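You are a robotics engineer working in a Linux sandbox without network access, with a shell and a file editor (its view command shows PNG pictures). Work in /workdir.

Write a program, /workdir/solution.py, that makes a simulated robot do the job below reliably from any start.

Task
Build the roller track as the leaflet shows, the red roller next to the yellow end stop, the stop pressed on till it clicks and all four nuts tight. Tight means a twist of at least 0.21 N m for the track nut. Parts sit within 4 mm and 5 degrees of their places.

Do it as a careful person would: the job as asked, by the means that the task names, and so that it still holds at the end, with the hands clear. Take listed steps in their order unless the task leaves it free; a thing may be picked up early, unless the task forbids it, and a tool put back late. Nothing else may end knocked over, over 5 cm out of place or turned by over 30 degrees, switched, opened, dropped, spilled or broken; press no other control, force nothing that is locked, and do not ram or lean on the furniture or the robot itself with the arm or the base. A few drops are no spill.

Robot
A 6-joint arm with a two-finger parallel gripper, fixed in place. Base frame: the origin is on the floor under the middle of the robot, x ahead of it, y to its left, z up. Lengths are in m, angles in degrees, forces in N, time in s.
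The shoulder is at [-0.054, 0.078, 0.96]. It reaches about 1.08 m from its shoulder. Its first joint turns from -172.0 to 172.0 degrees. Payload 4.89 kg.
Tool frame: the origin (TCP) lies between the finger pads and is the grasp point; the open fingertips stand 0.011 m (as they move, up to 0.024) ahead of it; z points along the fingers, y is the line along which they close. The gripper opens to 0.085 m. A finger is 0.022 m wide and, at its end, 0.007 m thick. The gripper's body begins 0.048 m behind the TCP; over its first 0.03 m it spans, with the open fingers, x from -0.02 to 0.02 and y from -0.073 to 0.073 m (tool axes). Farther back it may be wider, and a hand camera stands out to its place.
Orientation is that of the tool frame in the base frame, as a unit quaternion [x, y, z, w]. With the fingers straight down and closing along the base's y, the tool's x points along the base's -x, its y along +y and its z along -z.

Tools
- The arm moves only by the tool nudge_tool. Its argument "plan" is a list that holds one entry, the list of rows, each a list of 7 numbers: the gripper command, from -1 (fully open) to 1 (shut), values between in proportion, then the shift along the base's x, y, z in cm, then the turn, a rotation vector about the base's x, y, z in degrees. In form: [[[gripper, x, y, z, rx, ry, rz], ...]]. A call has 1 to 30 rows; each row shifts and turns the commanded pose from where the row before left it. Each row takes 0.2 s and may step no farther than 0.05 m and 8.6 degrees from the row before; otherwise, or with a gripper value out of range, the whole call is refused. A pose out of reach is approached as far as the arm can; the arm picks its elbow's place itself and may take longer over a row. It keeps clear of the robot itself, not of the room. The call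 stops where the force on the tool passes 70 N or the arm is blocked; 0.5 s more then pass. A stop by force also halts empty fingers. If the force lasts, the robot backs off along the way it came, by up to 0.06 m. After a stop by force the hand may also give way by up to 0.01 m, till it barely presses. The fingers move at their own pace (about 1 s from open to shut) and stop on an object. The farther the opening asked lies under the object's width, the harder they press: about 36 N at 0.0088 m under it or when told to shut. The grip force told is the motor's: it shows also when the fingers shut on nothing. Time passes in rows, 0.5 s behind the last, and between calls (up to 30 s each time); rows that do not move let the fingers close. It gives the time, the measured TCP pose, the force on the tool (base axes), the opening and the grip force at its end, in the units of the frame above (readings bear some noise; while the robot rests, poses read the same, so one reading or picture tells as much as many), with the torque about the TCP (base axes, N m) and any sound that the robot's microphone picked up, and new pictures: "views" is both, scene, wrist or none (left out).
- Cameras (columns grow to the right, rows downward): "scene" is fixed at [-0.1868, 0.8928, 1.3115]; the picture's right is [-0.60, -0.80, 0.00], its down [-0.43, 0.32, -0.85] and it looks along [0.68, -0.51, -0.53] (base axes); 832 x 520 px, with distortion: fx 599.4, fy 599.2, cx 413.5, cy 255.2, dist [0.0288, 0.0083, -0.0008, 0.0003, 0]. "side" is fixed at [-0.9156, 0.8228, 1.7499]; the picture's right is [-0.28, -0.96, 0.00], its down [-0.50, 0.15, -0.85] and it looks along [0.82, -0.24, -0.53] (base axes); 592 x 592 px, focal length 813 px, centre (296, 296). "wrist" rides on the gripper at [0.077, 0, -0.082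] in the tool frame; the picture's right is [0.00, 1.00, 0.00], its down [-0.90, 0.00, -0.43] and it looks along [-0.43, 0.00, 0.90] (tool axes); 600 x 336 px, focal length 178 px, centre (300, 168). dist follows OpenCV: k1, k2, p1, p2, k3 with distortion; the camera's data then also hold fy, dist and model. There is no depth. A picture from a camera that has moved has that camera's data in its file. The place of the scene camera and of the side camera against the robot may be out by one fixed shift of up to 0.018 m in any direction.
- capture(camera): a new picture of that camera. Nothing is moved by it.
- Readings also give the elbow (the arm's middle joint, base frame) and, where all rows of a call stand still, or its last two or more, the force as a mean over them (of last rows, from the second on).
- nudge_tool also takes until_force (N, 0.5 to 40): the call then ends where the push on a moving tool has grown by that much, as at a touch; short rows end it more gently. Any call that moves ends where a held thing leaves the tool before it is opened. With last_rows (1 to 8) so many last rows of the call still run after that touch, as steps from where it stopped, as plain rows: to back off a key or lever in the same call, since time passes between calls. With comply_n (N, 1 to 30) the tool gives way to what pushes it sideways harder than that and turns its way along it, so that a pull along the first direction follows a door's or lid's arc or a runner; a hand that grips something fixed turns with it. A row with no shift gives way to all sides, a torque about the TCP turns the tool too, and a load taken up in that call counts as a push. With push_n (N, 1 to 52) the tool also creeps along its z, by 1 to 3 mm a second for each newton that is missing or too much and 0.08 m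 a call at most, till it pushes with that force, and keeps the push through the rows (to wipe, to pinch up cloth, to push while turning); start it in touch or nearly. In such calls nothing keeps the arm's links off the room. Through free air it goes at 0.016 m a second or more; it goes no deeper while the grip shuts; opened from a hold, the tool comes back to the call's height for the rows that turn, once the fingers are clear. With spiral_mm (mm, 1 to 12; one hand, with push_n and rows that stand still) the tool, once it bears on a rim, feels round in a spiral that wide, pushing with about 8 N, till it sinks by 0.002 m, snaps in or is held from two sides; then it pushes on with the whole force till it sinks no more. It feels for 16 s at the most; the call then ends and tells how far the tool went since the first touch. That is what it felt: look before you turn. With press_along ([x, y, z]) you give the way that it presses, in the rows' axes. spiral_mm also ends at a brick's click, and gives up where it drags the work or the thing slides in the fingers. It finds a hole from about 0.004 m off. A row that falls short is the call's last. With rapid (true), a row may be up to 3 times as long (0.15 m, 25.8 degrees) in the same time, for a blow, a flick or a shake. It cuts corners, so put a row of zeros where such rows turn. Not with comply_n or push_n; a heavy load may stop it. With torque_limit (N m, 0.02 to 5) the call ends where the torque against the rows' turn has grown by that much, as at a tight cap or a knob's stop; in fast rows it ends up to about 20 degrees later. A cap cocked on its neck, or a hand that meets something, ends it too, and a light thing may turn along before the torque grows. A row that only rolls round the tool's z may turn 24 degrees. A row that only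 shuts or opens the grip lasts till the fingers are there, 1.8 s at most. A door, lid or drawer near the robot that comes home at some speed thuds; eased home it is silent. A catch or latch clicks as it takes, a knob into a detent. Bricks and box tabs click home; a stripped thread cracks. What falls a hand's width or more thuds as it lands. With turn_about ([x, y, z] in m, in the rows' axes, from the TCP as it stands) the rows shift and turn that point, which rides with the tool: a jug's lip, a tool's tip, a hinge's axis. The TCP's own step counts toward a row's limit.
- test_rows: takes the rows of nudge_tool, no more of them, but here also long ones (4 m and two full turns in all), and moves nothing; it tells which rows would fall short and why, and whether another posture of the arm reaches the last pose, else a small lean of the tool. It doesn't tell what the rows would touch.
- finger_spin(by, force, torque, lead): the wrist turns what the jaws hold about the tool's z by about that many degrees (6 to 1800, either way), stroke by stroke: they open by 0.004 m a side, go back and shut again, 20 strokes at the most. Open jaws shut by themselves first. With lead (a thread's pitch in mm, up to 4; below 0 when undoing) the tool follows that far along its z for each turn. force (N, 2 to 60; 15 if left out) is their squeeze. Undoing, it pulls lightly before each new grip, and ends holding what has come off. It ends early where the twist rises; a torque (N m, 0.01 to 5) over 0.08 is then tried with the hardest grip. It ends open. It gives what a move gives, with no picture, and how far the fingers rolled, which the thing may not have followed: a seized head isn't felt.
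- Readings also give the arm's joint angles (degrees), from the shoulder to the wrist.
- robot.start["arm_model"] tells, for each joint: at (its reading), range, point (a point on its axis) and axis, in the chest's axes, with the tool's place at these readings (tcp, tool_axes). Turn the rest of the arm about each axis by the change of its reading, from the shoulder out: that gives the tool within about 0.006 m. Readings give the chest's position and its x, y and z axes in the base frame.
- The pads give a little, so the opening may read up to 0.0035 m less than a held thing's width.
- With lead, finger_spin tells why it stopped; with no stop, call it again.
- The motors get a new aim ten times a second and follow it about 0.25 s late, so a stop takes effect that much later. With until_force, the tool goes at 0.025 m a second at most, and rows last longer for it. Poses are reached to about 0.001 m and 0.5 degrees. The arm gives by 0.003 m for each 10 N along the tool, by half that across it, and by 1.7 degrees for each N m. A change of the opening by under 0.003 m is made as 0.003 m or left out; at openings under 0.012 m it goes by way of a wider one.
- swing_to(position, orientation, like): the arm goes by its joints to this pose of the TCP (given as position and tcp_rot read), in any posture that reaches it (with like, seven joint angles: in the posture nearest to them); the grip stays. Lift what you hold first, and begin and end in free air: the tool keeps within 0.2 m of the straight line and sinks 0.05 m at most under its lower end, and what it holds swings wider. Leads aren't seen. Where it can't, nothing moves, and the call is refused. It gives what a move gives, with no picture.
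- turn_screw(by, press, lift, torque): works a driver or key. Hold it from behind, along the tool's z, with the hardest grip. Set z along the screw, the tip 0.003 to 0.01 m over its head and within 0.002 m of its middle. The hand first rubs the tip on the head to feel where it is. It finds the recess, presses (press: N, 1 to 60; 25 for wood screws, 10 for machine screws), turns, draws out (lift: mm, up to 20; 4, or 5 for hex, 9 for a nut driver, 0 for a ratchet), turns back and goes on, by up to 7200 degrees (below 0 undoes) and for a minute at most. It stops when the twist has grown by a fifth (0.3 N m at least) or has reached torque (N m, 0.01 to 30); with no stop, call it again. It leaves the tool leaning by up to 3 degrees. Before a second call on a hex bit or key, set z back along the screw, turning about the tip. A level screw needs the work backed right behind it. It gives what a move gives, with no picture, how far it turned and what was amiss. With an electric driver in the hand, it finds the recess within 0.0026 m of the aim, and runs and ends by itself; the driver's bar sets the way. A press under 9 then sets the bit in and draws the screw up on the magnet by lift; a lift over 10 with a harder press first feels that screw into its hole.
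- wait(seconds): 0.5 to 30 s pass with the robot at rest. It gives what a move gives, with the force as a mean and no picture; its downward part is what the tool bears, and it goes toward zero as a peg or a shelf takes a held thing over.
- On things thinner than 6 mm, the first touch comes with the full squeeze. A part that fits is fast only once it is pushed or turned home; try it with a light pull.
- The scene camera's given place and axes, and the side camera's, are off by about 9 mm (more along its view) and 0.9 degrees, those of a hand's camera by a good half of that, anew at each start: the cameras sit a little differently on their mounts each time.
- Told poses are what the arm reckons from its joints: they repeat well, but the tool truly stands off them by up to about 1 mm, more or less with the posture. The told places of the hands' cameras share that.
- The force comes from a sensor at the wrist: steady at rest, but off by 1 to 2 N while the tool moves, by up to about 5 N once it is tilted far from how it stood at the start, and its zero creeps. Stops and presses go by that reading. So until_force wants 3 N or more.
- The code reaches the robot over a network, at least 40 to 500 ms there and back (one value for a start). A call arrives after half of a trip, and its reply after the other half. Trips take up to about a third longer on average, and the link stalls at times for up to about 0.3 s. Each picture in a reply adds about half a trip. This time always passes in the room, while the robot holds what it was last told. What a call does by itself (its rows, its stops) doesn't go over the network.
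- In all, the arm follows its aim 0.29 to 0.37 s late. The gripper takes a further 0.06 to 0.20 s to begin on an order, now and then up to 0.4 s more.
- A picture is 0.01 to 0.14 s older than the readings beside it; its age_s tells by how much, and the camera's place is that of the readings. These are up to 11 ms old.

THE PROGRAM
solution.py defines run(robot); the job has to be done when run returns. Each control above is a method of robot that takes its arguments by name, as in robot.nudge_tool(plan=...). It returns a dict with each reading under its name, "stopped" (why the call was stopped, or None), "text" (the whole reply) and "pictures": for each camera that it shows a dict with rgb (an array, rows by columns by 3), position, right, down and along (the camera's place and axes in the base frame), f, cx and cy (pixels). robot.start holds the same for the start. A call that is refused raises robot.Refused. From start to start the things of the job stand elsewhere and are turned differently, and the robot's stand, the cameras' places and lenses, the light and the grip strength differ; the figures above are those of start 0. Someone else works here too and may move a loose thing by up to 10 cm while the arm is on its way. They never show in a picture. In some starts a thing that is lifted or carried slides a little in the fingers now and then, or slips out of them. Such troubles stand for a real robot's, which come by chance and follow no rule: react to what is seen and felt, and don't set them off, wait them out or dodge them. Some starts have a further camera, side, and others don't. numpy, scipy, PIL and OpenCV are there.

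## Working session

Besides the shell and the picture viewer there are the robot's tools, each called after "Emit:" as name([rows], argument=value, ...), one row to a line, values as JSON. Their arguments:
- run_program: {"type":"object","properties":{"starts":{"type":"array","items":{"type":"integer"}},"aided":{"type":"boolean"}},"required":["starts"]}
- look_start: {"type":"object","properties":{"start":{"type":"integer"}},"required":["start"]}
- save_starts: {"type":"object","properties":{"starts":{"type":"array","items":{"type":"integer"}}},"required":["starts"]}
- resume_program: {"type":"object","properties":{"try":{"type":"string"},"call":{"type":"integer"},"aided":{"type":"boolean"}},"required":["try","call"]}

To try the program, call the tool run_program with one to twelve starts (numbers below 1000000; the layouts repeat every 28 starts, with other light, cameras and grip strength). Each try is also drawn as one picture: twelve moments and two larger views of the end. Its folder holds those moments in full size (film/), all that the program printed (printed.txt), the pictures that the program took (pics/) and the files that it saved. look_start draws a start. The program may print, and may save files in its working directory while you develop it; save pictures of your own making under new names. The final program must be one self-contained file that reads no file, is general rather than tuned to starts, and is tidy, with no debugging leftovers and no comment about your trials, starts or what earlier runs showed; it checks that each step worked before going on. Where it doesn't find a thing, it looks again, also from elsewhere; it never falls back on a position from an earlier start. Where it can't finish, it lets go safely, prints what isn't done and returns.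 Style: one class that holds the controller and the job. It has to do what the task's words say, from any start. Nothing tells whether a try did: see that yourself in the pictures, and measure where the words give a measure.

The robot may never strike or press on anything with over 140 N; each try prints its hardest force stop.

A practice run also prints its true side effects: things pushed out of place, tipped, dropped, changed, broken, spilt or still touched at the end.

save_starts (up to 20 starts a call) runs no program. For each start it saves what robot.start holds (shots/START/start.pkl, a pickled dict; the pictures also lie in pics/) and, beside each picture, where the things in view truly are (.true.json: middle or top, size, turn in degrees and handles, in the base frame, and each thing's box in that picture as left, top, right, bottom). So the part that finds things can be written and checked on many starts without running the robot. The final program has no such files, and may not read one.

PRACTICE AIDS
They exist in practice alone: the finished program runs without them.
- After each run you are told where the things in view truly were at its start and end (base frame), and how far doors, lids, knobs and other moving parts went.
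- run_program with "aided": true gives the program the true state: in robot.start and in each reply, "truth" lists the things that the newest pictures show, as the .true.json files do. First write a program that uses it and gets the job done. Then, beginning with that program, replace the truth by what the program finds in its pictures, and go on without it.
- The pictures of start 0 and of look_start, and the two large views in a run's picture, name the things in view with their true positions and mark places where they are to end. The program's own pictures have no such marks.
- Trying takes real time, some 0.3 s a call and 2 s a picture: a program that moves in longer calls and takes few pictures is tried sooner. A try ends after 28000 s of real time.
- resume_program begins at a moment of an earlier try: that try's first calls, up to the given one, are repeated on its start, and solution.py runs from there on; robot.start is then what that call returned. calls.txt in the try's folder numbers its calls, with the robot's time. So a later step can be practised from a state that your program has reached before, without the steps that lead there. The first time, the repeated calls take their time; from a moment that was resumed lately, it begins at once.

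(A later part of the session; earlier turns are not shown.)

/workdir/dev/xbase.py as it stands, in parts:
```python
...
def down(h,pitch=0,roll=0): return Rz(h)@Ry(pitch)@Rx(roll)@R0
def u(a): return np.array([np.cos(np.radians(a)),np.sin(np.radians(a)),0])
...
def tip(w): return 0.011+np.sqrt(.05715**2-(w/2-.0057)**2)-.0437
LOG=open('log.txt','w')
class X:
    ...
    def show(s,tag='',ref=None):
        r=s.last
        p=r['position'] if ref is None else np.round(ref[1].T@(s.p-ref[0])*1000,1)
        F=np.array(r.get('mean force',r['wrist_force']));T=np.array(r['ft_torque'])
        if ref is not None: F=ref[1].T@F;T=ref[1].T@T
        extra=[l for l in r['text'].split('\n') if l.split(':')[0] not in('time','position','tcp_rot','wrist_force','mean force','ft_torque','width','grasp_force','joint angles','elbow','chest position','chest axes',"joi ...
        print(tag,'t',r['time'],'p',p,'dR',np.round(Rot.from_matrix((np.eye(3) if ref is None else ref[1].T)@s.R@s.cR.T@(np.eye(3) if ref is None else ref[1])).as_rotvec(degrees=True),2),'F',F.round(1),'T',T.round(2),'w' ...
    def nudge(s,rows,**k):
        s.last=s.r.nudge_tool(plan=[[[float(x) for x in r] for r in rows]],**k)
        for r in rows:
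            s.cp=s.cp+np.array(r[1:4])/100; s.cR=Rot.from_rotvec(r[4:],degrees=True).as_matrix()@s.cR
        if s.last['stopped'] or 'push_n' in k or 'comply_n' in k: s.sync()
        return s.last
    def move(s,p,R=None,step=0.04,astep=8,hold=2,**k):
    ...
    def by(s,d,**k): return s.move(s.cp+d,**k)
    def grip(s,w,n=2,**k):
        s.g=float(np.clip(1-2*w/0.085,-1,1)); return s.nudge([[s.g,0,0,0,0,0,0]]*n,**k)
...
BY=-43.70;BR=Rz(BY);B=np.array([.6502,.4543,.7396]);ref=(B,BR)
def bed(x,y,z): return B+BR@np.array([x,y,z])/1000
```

```bash
cd /workdir; cat dev/xbase.py > solution.py; cat >> solution.py <<'E'
def run(robot):
    x=X(robot,g=1-2*.0413/.085)
    x.nudge([[x.g,0,0,0,0,0,20.5]]*10+[[x.g,0,0,0,0,0,0]]);print(x.last['joint angles'],file=LOG)
    x.move(bed(-136,-88,75),down(90));print(x.last['joint angles'],file=LOG)
    x.grip(0);x.show('g',ref)
    for i in range(22):
        x.nudge([[1,0,0,0,0,0,-2]]*3+[[1,0,0,0,0,0,0]]*2);x.show('twist %d'%(6*i+6),ref)
        if x.last['ft_torque'][2]>0.9:break
    x.grip(.04);x.show('g',ref)
    x.by(Z*.08,views='wrist')
    c=np.array([.593,.2343,.7396]);Hd=u(151.87)
    h=61.87;W=u(h)
    R=down(h,-45)
    x.g=1-2*.08/.085
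    x.move([*x.cp[:2],.92]);x.move(c+Z*.18,down(h))
    R=down(h,45) if (down(h,45)@[1,0,0])[2]>0 else down(h,-45)
    print(R,file=LOG)
    tp=c-W*0.012+Z*0.0105
    P=tp-R[:,2]*tip(.062)
    x.move(P-R[:,2]*.06,R,views='both');x.show('pre')
    x.move(P,R,step=.004,until_force=5,views='both');x.show('at')
    x.grip(0,views='wrist');x.show('grip')
    x.by(Z*.1,views='wrist');x.show('lift')
    rel=R.T@(c+Z*.009-P)
    R2=down(-30,-45);spot=np.array([.55,.29,.7396])
    P2=spot+Z*.042-R2@rel
    x.move(P2+Z*.1,R2,views='both');x.show('turned')
    x.move(P2+Z*.01,R2,step=.02,views='both')
    x.move(P2-Z*.004,R2,step=.002,until_force=4,views='both');x.show('stood')
    x.grip(.08);x.by(-R2[:,2]*.06,views='both');x.show('back')
E
python3 - <<'E'
exec(open('/workdir/dev/xbase.py').read().replace("open('log.txt','w')","None"))
print(down(0,45), down(0,45)@[.077,0,-.082])
E
```

```text
[[-0.70710678  0.         -0.70710678]
 [ 0.          1.          0.        ]
 [ 0.70710678  0.         -0.70710678]] [0.00353553 0.         0.11242998]
```

```bash
cd /workdir; cat dev/xbase.py > solution.py; cat >> solution.py <<'E'
def run(robot):
    x=X(robot,g=1-2*.0413/.085)
    x.nudge([[x.g,0,0,0,0,0,20.5]]*10+[[x.g,0,0,0,0,0,0]]);print(x.last['joint angles'],file=LOG)
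    x.move(bed(-136,-88,75),down(90));print(x.last['joint angles'],file=LOG)
    x.grip(0);x.show('g',ref)
    for i in range(22):
        x.nudge([[1,0,0,0,0,0,-2]]*3+[[1,0,0,0,0,0,0]]*2);x.show('twist %d'%(6*i+6),ref)
        if x.last['ft_torque'][2]>0.9:break
    x.grip(.04);x.show('g',ref)
    x.by(Z*.08,views='wrist')
    c=np.array([.593,.2343,.7396]);H=u(151.87)
    S=np.c_[Z,np.cross(H,Z),H]
    def pick(h,pitch,tp,w,wo):
        x.g=1-2*wo/.085
        R=down(h,pitch);P=tp-R[:,2]*tip(w)
        x.move([*x.cp[:2],.90]);x.move([*P[:2],.90],down(h));
        x.move(P-R[:,2]*.06,R,views='both');x.show('pre')
        x.move(P,R,step=.004,until_force=5,views='both');x.show('at')
        x.grip(0,views='wrist');x.show('grip')
        rel=x.R.T@(c-x.p),x.R.T@S
        x.by(Z*.06,views='wrist');x.show('lift')
        return rel
    def put(rel,h,pitch,spot,wo,f=4,depth=.004):
        R2=down(h,pitch);P2=spot-R2@rel[0]
        x.move(P2+Z*.06,down(h));x.move(P2+Z*.06,R2,views='both');x.show('turned')
        x.move(P2+Z*.01,R2,step=.02,views='both')
        x.move(P2-Z*depth,R2,step=.002,until_force=f,views='both');x.show('stood')
        out=x.p+x.R@rel[0],x.R@rel[1];print(out,file=LOG)
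        x.grip(wo);x.by(-R2[:,2]*.06,views='both');x.show('back')
        return out
    h=-118.13
    rel=pick(h,45,c+u(h)*.012+Z*.0105,.062,.08)
    c,S=put(rel,0,-45,np.array([.56,.27,.7396+.042]),.08)
    H=S[:,2];h=np.degrees(np.arctan2(H[1],H[0]))
    rel=pick(h,45,c+Z*.02+H*.005,.018,.04)
    c,S=put(rel,0,-45,np.array([.56,.27,.7396+.031]),.04)
    rel=pick(45,0,c*0+c+Z*.012,.018,.04) if 0 else pick(0,0,c+Z*.012,.018,.04)
    R2=down(BY+90);P2=bed(141,0,8+31)-R2@rel[0]
    x.by(Z*.04)
    x.move(P2+Z*.08,R2,views='both');x.move(P2+Z*.025,R2,views='both');x.show('hover',ref)
    x.move(P2-Z*.003,R2,step=.002,until_force=5,views='both');x.show('in',ref)
    for i in range(10):
        x.by(-Z*.0015,step=.002);x.show('press',ref)
        if x.last['wrist_force'][2]>50:break
    x.grip(.028);x.by(Z*.06,views='both')
E
```

```text
(no output)
```

Emit:
resume_program(try="runs/008_start0", call=122)

```text
start 0: the program ran to its end; ended at 544 s after 73 calls; force stops 0; side effects: none; picture: runs/009_start0/film.png
truly, at the start (base frame, m): track bed middle [0.651, 0.454, 0.769], turned -44.0 degrees; side rail middle [0.785, 0.285, 0.755], turned 49.0 degrees; keeper bar middle [0.857, 0.122, 0.755], turned 49.0 degrees; side rail middle [0.753, 0.184, 0.755], turned 45.0 degrees; keeper bar middle [0.899, 0.085, 0.755], turned 49.0 degrees; track roller middle [0.351, 0.632, 0.76], turned -53.0 degrees; track roller middle [0.377, 0.598, 0.76], turned -53.0 degrees; track roller middle [0.404, 0.564, 0.76], turned -53.0 degrees; track roller middle [0.273, 0.734, 0.76], turned -53.0 degrees; track roller middle [0.299, 0.7, 0.76], turned -53.0 degrees; brake roller middle [0.325, 0.666, 0.76], turned -53.0 degrees; track nut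 middle [0.442, 0.422, 0.748], turned -175.0 degrees; track nut middle [0.413, 0.367, 0.748], turned 21.0 degrees; track nut middle [0.507, 0.302, 0.748], turned -45.0 degrees; track nut middle [0.496, 0.401, 0.748], turned -24.0 degrees; end stop middle [0.594, 0.234, 0.749], turned 152.0 degrees
truly, at the end (base frame, m): track bed middle [0.651, 0.454, 0.769], turned -44.0 degrees; side rail middle [0.589, 0.391, 0.763], turned -44.0 degrees; keeper bar middle [0.589, 0.391, 0.781], turned -44.0 degrees; side rail middle [0.711, 0.519, 0.763], turned -44.0 degrees; keeper bar middle [0.71, 0.519, 0.801], turned -44.0 degrees; track roller middle [0.635, 0.469, 0.772], turned -44.0 degrees; track roller middle [0.605, 0.501, 0.772], turned -44.0 degrees; track roller middle [0.573, 0.529, 0.772], turned -44.0 degrees; track roller middle [0.697, 0.409, 0.772], turned -44.0 degrees; track roller middle [0.666, 0.44, 0.772], turned -44.0 degrees; brake roller middle [0.728, 0.381, 0.772], turned -44.0 degrees; track nut middle [0.492, 0.484, 0.792], turned 138.0 degrees; track nut middle [0.413, 0.367, 0.748], turned 21.0 degrees; track nut middle [0.507, 0.302, 0.748], turned -45.0 degrees; track nut middle [0.496, 0.401, 0.748], turned -24.0 degrees; end stop middle [0.753, 0.357, 0.779], turned -44.0 degrees
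```

```bash
cd /workdir; R=$(ls -d runs/* | tail -1); cat $R/log.txt $R/printed.txt; sed -n 118,124p runs/008_start0/calls.txt; cp $R/film.png v/a.png
```

```text
[36.1, 33.8, 0.0, 97.0, 131.1, 89.3, -54.6]
[36.6, 34.0, 0.0, 96.7, 130.7, 90.5, -53.6]
g t 403.4 p [-135.7  -87.7   75.5] dR [ 0.1  -0.46  0.16] F [0.9 0.7 0.3] T [-0.03  0.1   0.02] w 0.0277 35.7  []
twist 6 t 405.2 p [-135.7  -87.7   75.5] dR [-0.03 -0.46  0.09] F [1.  0.6 0.3] T [-0.03  0.11  0.02] w 0.0277 35.7  []
twist 12 t 406.9 p [-135.7  -87.6   75.4] dR [-0.06 -0.45  0.23] F [0.9 0.5 0.3] T [-0.02  0.05  0.  ] w 0.0277 35.9  []
twist 18 t 408.7 p [-135.7  -87.6   75.4] dR [-0.19 -0.43  0.18] F [0.5 0.1 0.2] T [ 0.1  -0.12  0.  ] w 0.0277 35.9  []
twist 24 t 410.4 p [-135.7  -87.6   75.4] dR [ 0.12 -0.5   0.43] F [ 0.1  3.2 -0.1] T [0.06 0.3  0.05] w 0.0277 35.8  []
twist 30 t 412.2 p [-135.6  -87.5   75.3] dR [-0.13 -0.44  0.51] F [-0.1  3.7 -0.1] T [-0.   -0.21  0.05] w 0.0277 35.8  []
twist 36 t 414.0 p [-135.5  -87.6   75.3] dR [-0.26 -0.39  0.62] F [ 1.   0.4 -0.1] T [-0.08  0.02  0.06] w 0.0277 36.1  []
twist 42 t 415.7 p [-135.5  -87.5   75.2] dR [-0.24 -0.27  0.41] F [ 0.8  0.1 -0. ] T [-0.03 -0.23  0.2 ] w 0.0277 35.6  []
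twist 48 t 417.5 p [-135.5  -87.5   75.1] dR [-0.46 -0.16  0.71] F [ 0.6  0.3 -0. ] T [ 0.01 -0.05  0.31] w 0.0277 35.7  []
twist 54 t 419.2 p [-135.4  -87.5   75.1] dR [-0.47 -0.14  0.94] F [0.8 0.2 0.2] T [0.2  0.33 0.28] w 0.0277 35.3  []
twist 60 t 421.0 p [-135.5  -87.5   75. ] dR [-0.37 -0.17  0.6 ] F [3.6 0.4 0.3] T [0.1  0.14 0.23] w 0.0277 35.4  []
twist 66 t 422.7 p [-135.5  -87.7   74.9] dR [-0.45 -0.25  0.71] F [ 3.6 -0.2  0. ] T [ 0.06 -0.    0.2 ] w 0.0281 35.6  []
twist 72 t 424.5 p [-135.5  -87.8   74.9] dR [-0.41  0.03  0.64] F [ 1.1 -0.3  0.2] T [0.13 0.29 0.05] w 0.0277 36.3  []
twist 78 t 426.2 p [-135.4  -87.9   74.9] dR [-0.34  0.13  0.4 ] F [ 0.9 -0.1 -0.1] T [ 0.07  0.27 -0.01] w 0.0271 35.8  []
twist 84 t 428.0 p [-135.5  -88.    74.8] dR [-0.41  0.23  0.77] F [0.8 0.1 0.2] T [0.06 0.07 0.32] w 0.0271 35.7  []
twist 90 t 429.7 p [-135.5  -88.    74.8] dR [-0.32  0.17  1.03] F [0.9 0.1 0.2] T [0.05 0.01 0.44] w 0.0277 35.7  []
twist 96 t 431.5 p [-135.7  -88.    74.8] dR [-0.39  0.27  0.96] F [0.6 0.3 0.1] T [-0.13  0.04  0.33] w 0.0277 35.8  []
twist 102 t 433.2 p [-135.7  -88.1   74.7] dR [-0.28  0.36  0.52] F [ 0.5  0.4 -0.2] T [0.02 0.04 0.21] w 0.0281 36.0  []
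twist 108 t 435.0 p [-135.8  -88.    74.7] dR [-0.26  0.38  0.28] F [0.6 0.3 0.1] T [-0.11  0.07  0.13] w 0.0277 35.6  []
twist 114 t 436.8 p [-136.   -88.2   74.7] dR [-0.24  0.39  0.46] F [0.7 0.2 0.5] T [-0.07  0.11  0.06] w 0.0271 35.5  []
twist 120 t 438.5 p [-136.1  -88.2   74.7] dR [-0.28  0.5   0.93] F [0.5 0.4 0.3] T [-0.08  0.04  0.32] w 0.0271 35.7  []
twist 126 t 440.3 p [-136.4  -88.1   74.7] dR [-0.1   0.46  0.72] F [ 0.3  0.7 -0.2] T [-0.18  0.12  0.31] w 0.0277 35.4  []
twist 132 t 442.0 p [-135.7  -87.9   74.7] dR [-0.04  0.11  0.78] F [ 0.8 -0.2  0.3] T [-0.1   0.09  0.24] w 0.0281 35.4  []
g t 443.6 p [-135.7  -88.1   75.8] dR [-0.15  0.06  0.31] F [0.7 0.  0.1] T [ 0.03  0.13 -0.02] w 0.0399 0.0  []
pre t 452.1 p [0.5617, 0.1754, 0.8064] dR [ 0.19 -0.23  0.33] F [-0.2 -1.5  1.5] T [ 0.06 -0.01  0.03] w 0.0799 0.1  []
at t 456.5 p [0.5821, 0.2117, 0.7625] dR [ 0.19 -0.23  0.33] F [-0.6 -2.2  0.6] T [ 0.18 -0.1   0.03] w 0.0799 0.1  []
grip t 459.0 p [0.5822, 0.2116, 0.7627] dR [ 0.28 -0.17  0.37] F [-0.6 -2.2  0.5] T [ 0.12 -0.03  0.06] w 0.062 35.3  []
lift t 460.6 p [0.5821, 0.2116, 0.8228] dR [ 0.23 -0.21  0.24] F [-0.5 -1.8 -0. ] T [ 0.07 -0.05  0.04] w 0.062 35.0  []
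turned t 467.3 p [0.5376, 0.2711, 0.8664] dR [0.02 0.44 0.26] F [ 0.6 -1.1  1.1] T [0.09 0.11 0.04] w 0.062 36.1  []
stood t 471.3 p [0.538, 0.2709, 0.8072] dR [0. 0. 0.] F [ 1.1 -0.9  1.8] T [0.04 0.21 0.06] w 0.062 35.9 STOP []
(array([0.5610572 , 0.2700085 , 0.78203831]), array([[-0.99998067, -0.00196341,  0.00590016],
       [-0.0059118 ,  0.00597532, -0.99996467],
       [ 0.00192809, -0.99998022, -0.00598681]]))
back t 474.5 p [0.4948, 0.2709, 0.8497] dR [0. 0. 0.] F [ 0.6 -1.2  1. ] T [0.11 0.16 0.04] w 0.0805 0.0  []
pre t 482.3 p [0.5599, 0.2052, 0.8617] dR [-0.18  0.22  0.19] F [-1.1 -1.2  0.4] T [ 0.04 -0.16 -0.1 ] w 0.0403 0.1  []
at t 486.5 p [0.5602, 0.2468, 0.8196] dR [-0.28  0.11  0.24] F [-0.6 -1.8  0.2] T [ 0.13 -0.12 -0.08] w 0.0403 0.1  []
grip t 488.4 p [0.5602, 0.2468, 0.8195] dR [-0.28  0.11  0.24] F [-0.6 -1.8  0.1] T [ 0.1  -0.13 -0.07] w 0.0182 35.4  []
lift t 489.9 p [0.56, 0.2468, 0.8798] dR [-0.28  0.11  0.24] F [-0.9 -1.5 -0.6] T [ 0.17 -0.1  -0.07] w 0.0182 35.9  []
turned t 496.1 p [0.5206, 0.2678, 0.8551] dR [-0.21 -0.03 -0.09] F [ 0.4 -1.1  1.1] T [0.1  0.12 0.08] w 0.0182 35.3  []
stood t 500.2 p [0.521, 0.2676, 0.7958] dR [0. 0. 0.] F [ 0.8 -1.   1.9] T [0.16 0.2  0.07] w 0.0182 36.0 STOP []
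(array([0.55835457, 0.26874361, 0.77243173]), array([[ 0.00113884,  0.99994477,  0.01044843],
       [-0.99999827,  0.00115418, -0.00146207],
       [-0.00147405, -0.01044674,  0.99994434]]))
back t 503.6 p [0.4789, 0.2672, 0.838] dR [0. 0. 0.] F [ 0.3 -1.3  0.5] T [0.13 0.14 0.04] w 0.0399 0.1  []
pre t 508.9 p [0.5583, 0.2693, 0.8683] dR [-0.34 -0.11  0.  ] F [ 0.7 -0.5  0.3] T [ 0.09  0.05 -0.02] w 0.0399 0.0  []
at t 513.4 p [0.5586, 0.2692, 0.8085] dR [-0.34 -0.11  0.  ] F [ 0.5 -0.2  0.6] T [0.07 0.   0.01] w 0.0399 0.1  []
grip t 515.2 p [0.5585, 0.2693, 0.8086] dR [-0.34 -0.11  0.  ] F [ 0.3 -0.1  0.7] T [0.07 0.04 0.01] w 0.0182 35.8  []
lift t 516.8 p [0.5583, 0.2692, 0.8684] dR [-0.34 -0.11  0.  ] F [-0.3 -0.2 -0.7] T [ 0.04  0.05 -0.01] w 0.0182 35.9  []
hover t 522.4 p [140.1   0.7  99.5] dR [ 0.08 -0.41 -0.14] F [ 0.6  0.3 -0.6] T [-0.02  0.09  0.02] w 0.0182 35.9  []
in t 526.0 p [140.4   0.8  77.8] dR [-0. -0.  0.] F [ 0.9 -0.4  0.9] T [0.05 0.15 0.02] w 0.0182 36.0 STOP []
press t 527.4 p [140.4   0.8  77.7] dR [-0. -0.  0.] F [ 0.8 -0.1  2.4] T [-0.    0.12  0.01] w 0.0182 35.6  []
press t 528.7 p [140.5   0.9  77.5] dR [0.15 0.06 0.  ] F [ 0.5 -0.6  6.2] T [-0.04  0.17  0.02] w 0.0182 35.5  []
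press t 530.1 p [140.6   1.   77.5] dR [-0. -0.  0.] F [ 0.2 -1.2  8.3] T [-0.1   0.19  0.02] w 0.0182 36.0  []
press t 531.4 p [141.5   0.5  76.6] dR [ 0.05  0.11 -0.11] F [ 0.5 -2.4 11.2] T [-0.06  0.28  0.  ] w 0.0182 35.9  ['heard: snap']
press t 532.8 p [141.5   0.5  76.6] dR [ 0.05  0.11 -0.11] F [ 2.1 -1.5 12.4] T [-0.16  0.25  0.01] w 0.0182 35.9  []
press t 534.1 p [141.5   0.5  76.6] dR [ 0.05  0.11 -0.11] F [ 1.7 -2.1 15.7] T [-0.24  0.31  0.01] w 0.0182 35.7  []
press t 535.5 p [141.5   0.5  76.6] dR [ 0.05  0.11 -0.11] F [ 1.4 -2.7 18.1] T [-0.22  0.3   0.  ] w 0.0182 36.1  []
press t 536.9 p [141.5   0.5  76.6] dR [ 0.15  0.06 -0.1 ] F [ 1.  -3.6 21.4] T [-0.21  0.32  0.  ] w 0.0182 35.4  []
press t 538.2 p [141.5   0.5  76.5] dR [ 0.11 -0.05  0.  ] F [ 0.6 -4.2 23.6] T [-0.3   0.3   0.01] w 0.0182 35.4  []
press t 539.6 p [141.5   0.5  76.5] dR [ 0.11 -0.05  0.  ] F [ 0.4 -4.7 25.7] T [-0.28  0.27  0.01] w 0.0182 35.9  []
118 244.5 s nudge_tool
119 246.1 s wait
120 299.1 s finger_spin
121 367.4 s finger_spin
122 397.6 s finger_spin
123 399.1 s nudge_tool
124 400.8 s wait
```

View /workdir/v/a.png

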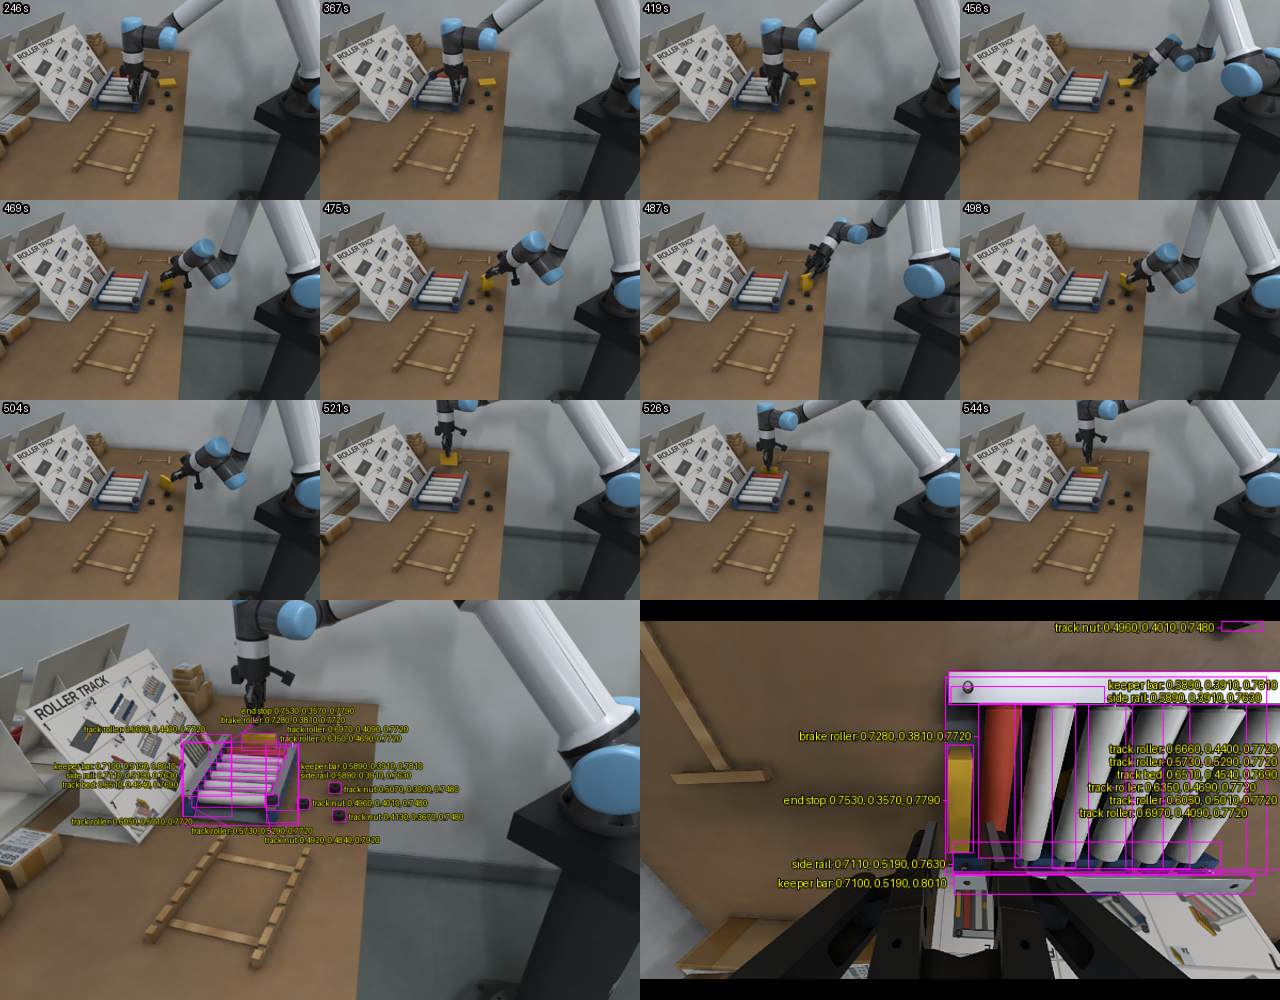

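```bash
cd /workdir; ls; ls dev runs; cat dev/xbase.py; cat dev/ba.py
```

```text
dev
pics
runs
shots
solution.py
start0
v
dev:
ba.py
ba1.py
cal.npy
crop.py
mont.py
sheet.py
xbase.py

runs:
003_start0
004_start0
005_start0
006_start0
007_start0
008_start0
009_start0
import numpy as np, pickle, time
from scipy.spatial.transform import Rotation as Rot
def Rz(a): return Rot.from_euler('z',a,degrees=True).as_matrix()
def Ry(a): return Rot.from_euler('y',a,degrees=True).as_matrix()
def Rx(a): return Rot.from_euler('x',a,degrees=True).as_matrix()
R0=np.diag([-1.,1,-1])
def down(h,pitch=0,roll=0): return Rz(h)@Ry(pitch)@Rx(roll)@R0
def u(a): return np.array([np.cos(np.radians(a)),np.sin(np.radians(a)),0])
Z=np.array([0,0,1.])
def tip(w): return 0.011+np.sqrt(.05715**2-(w/2-.0057)**2)-.0437
LOG=open('log.txt','w')
class X:
    def __init__(s,robot,g=-1):
        s.r=robot; s.last=robot.start; s.g=g; s.sync()
    def sync(s): s.cp=s.p; s.cR=s.R
    @property
    def p(s): return np.array(s.last['position'])
    @property
    def R(s): return Rot.from_quat(s.last['tcp_rot']).as_matrix()
    def show(s,tag='',ref=None):
        r=s.last
        p=r['position'] if ref is None else np.round(ref[1].T@(s.p-ref[0])*1000,1)
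        F=np.array(r.get('mean force',r['wrist_force']));T=np.array(r['ft_torque'])
        if ref is not None: F=ref[1].T@F;T=ref[1].T@T
        extra=[l for l in r['text'].split('\n') if l.split(':')[0] not in('time','position','tcp_rot','wrist_force','mean force','ft_torque','width','grasp_force','joint angles','elbow','chest position','chest axes',"joints allow a turn about the tool's z of")]
        print(tag,'t',r['time'],'p',p,'dR',np.round(Rot.from_matrix((np.eye(3) if ref is None else ref[1].T)@s.R@s.cR.T@(np.eye(3) if ref is None else ref[1])).as_rotvec(degrees=True),2),'F',F.round(1),'T',T.round(2),'w',r['width'],r['grasp_force'],'STOP' if r['stopped'] else '',[e[:150] for e in extra if not e.startswith('stopped in row')],file=LOG,flush=True)
    def nudge(s,rows,**k):
        s.last=s.r.nudge_tool(plan=[[[float(x) for x in r] for r in rows]],**k)
        for r in rows:
            s.cp=s.cp+np.array(r[1:4])/100; s.cR=Rot.from_rotvec(r[4:],degrees=True).as_matrix()@s.cR
        if s.last['stopped'] or 'push_n' in k or 'comply_n' in k: s.sync()
        return s.last
    def move(s,p,R=None,step=0.04,astep=8,hold=2,**k):
        p=np.array(p,float); R=s.cR if R is None else R
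        while True:
            d=p-s.cp; w=Rot.from_matrix(R@s.cR.T).as_rotvec(degrees=True)
            n=int(max(1,np.ceil(np.linalg.norm(d)/step),np.ceil(np.linalg.norm(w)/astep)))
            row=[s.g,*(d/n*100),*(w/n)]
            if n+hold<=30:
                return s.nudge([row]*n+[[s.g,0,0,0,0,0,0]]*hold,**k)
            s.nudge([row]*min(n,30),**{a:b for a,b in k.items() if a!='views'})
            if s.last['stopped']: return s.last
    def by(s,d,**k): return s.move(s.cp+d,**k)
    def grip(s,w,n=2,**k):
        s.g=float(np.clip(1-2*w/0.085,-1,1)); return s.nudge([[s.g,0,0,0,0,0,0]]*n,**k)
    def cam_at(s,target,dist,h,tilt=0,**k):
        R=down(h,25.5-tilt)
        al=R@np.array([-0.43,0,0.9028]); c=np.array(target)-al*dist
        s.move(c-R@np.array([0.077,0,-0.082]),R,views='wrist',**k); s.show('cam')
    def truth(s,name): return [t for t in s.r.start['truth'] if t['name']==name]
BY=-43.70;BR=Rz(BY);B=np.array([.6502,.4543,.7396]);ref=(B,BR)
def bed(x,y,z): return B+BR@np.array([x,y,z])/1000
import numpy as np, cv2, json, glob
from scipy.spatial.transform import Rotation as Rot
from scipy.optimize import least_squares
from scipy import ndimage as ndi
def Rz(a): return Rot.from_euler('z',a,degrees=True).as_matrix()
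def loadpic(f):
    j=json.load(open(f[:-4]+'.json')); j={k:(np.array(v) if isinstance(v,list) else v) for k,v in j.items()}
    j['rgb']=cv2.imread(f)[:,:,::-1].copy(); j['file']=f; return j
def camof(p,cal):
    R=np.array([p['right'],p['down'],p['along']]).T; U,_,V=np.linalg.svd(R); R=U@V
    return R@Rot.from_rotvec(cal[3:6]).as_matrix(), p['position']+R@cal[:3]
def proj(p,cal,P):
    R,c=camof(p,cal); q=(P-c)@R; xy=q[:,:2]/np.maximum(q[:,2:],1e-3)
    if len(cal)>6:
        xy=xy*(1+cal[9]*(xy**2).sum(1,keepdims=True)); return xy*(p['f']+cal[6])+[p['cx']-.5+cal[7],p['cy']-.5+cal[8]]
    return xy*p['f']+[p['cx']-.5,p['cy']-.5]
def ortho(p,cal,o,ex,ey,w,h,res):
    a=np.arange(-w/2,w/2,res);b=np.arange(h/2,-h/2,-res)
    A,B=np.meshgrid(a,b);P=o+A.reshape(-1,1)*ex+B.reshape(-1,1)*ey
    uv=proj(p,cal,P).reshape(*A.shape,2).astype(np.float32)
    return cv2.remap(p['rgb'],uv[...,0],uv[...,1],cv2.INTER_CUBIC)
def grid(im,w,h,res,step=0.01):
    im=im.copy()
    for x in np.arange(-int(w/2/step),int(w/2/step)+1):
        u=int(round((x*step+w/2)/res)); 
        for y in np.arange(-int(h/2/step),int(h/2/step)+1):
            v=int(round((h/2-y*step)/res)); cv2.circle(im,(u,v),2 if x%5==0 and y%5==0 else 1,(0,255,0) if x%5==0 and y%5==0 else (255,0,0),-1)
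    return im

def poly(pts,z,drop,ns):
    """ccw polygon at height z; ns samples per edge"""
    P=[];O=[]
    pts=np.array(pts,float)
    for i,n in enumerate(ns):
        a,b=pts[i],pts[(i+1)%len(pts)]
        if n==0: continue
        t=((np.arange(n)+1.)/(n+1))[:,None]; d=(b-a)/np.linalg.norm(b-a)
        P.append(np.c_[a+t*(b-a),np.full(n,z)]); O.append(np.tile([d[1],-d[0],0],(n,1)))
    P=np.vstack(P);O=np.vstack(O)
    return np.c_[P,O,np.tile([0,0,1.],(len(P),1)),np.tile([0,0,-drop],(len(P),1))]
def circ(x,y,z,r,sg,n=12,drop=0):
    a=np.arange(n)*2*np.pi/n; d=np.c_[np.cos(a),np.sin(a),0*a]
    return np.c_[[x,y,z]+r*d,sg*d,np.tile([0,0,1.],(n,1)),np.tile([0,0,-drop],(n,1))]
def rect(x0,x1,y0,y1): return [(x0,y0),(x1,y0),(x1,y1),(x0,y1)]
GM=np.zeros((336,600),np.uint8)
L=np.array([(228,194),(238,200),(239,232),(212,280),(220,322),(250,303),(300,303),(300,336),(28,336),(104,258),(148,258),(176,243),(214,194)])
cv2.fillPoly(GM,[L,np.c_[600-L[:,0],L[:,1]]],1)
GM=cv2.dilate(GM,np.ones((9,9),np.uint8))
def measure(p,cal,S,R,t,reach,lin=1.0):
    P=S[:,:3]@R.T+t;O=S[:,3:6]@R.T;N=S[:,6:9]@R.T;D=S[:,9:12]@R.T
    Rc,c=camof(p,cal)
    uv=proj(p,cal,P);tg=proj(p,cal,P+np.cross(N,O)*1e-4)-uv;tg/=np.linalg.norm(tg,axis=1,keepdims=True)+1e-12
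    n=np.c_[tg[:,1],-tg[:,0]];n*=np.sign((n*(proj(p,cal,P+O*1e-4)-uv)).sum(1))[:,None]
    ray=c-P;ray/=np.linalg.norm(ray,axis=1,keepdims=True)
    e=(n*(proj(p,cal,P+D)-uv)).sum(1)
    ok=((P-c)@Rc[:,2]>0.02)&((ray*N).sum(1)>0.3)&(uv[:,0]>6)&(uv[:,0]<593)&(uv[:,1]>6)&(uv[:,1]<329)
    if reach<3: ok&=~((e>0.2)&(e<2.8))
    ok[ok]&=GM[uv[ok,1].astype(int),uv[ok,0].astype(int)]==0
    idx=np.where(ok)[0]
    if not len(idx): return idx,uv[idx],n[idx]
    uv,n,tg=uv[idx],n[idx],tg[idx]
    key=('im',lin)
    if key not in p: p[key]=cv2.GaussianBlur((p['rgb']/255.).astype(np.float32)**lin,(0,0),0.6)
    s=np.arange(-reach-1,reach+1.01,0.5)
    prof=0
    for k in (-.7,.7):
        g=(uv+k*tg)[:,None]+s[None,:,None]*n[:,None]
        prof=prof+cv2.remap(p[key],g[...,0].astype(np.float32),g[...,1].astype(np.float32),cv2.INTER_CUBIC)/2
    G=np.linalg.norm(prof[:,2:]-prof[:,:-2],axis=2);s=s[1:-1]
    pk=(G[:,1:-1]>=G[:,:-2])&(G[:,1:-1]>G[:,2:])&(G[:,1:-1]>np.maximum(0.4*G.max(1,keepdims=True),0.02 if lin==1 else 0.004))
    k=pk.argmax(1)+1;r=np.arange(len(k));a,b,c_=G[r,k-1],G[r,k],G[r,k+1]
    off=s[k]+0.25*(a-c_)/np.minimum(a-2*b+c_,-1e-9)
    good=pk.any(1)
    return idx[good],(uv+off[:,None]*n)[good],n[good]
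```

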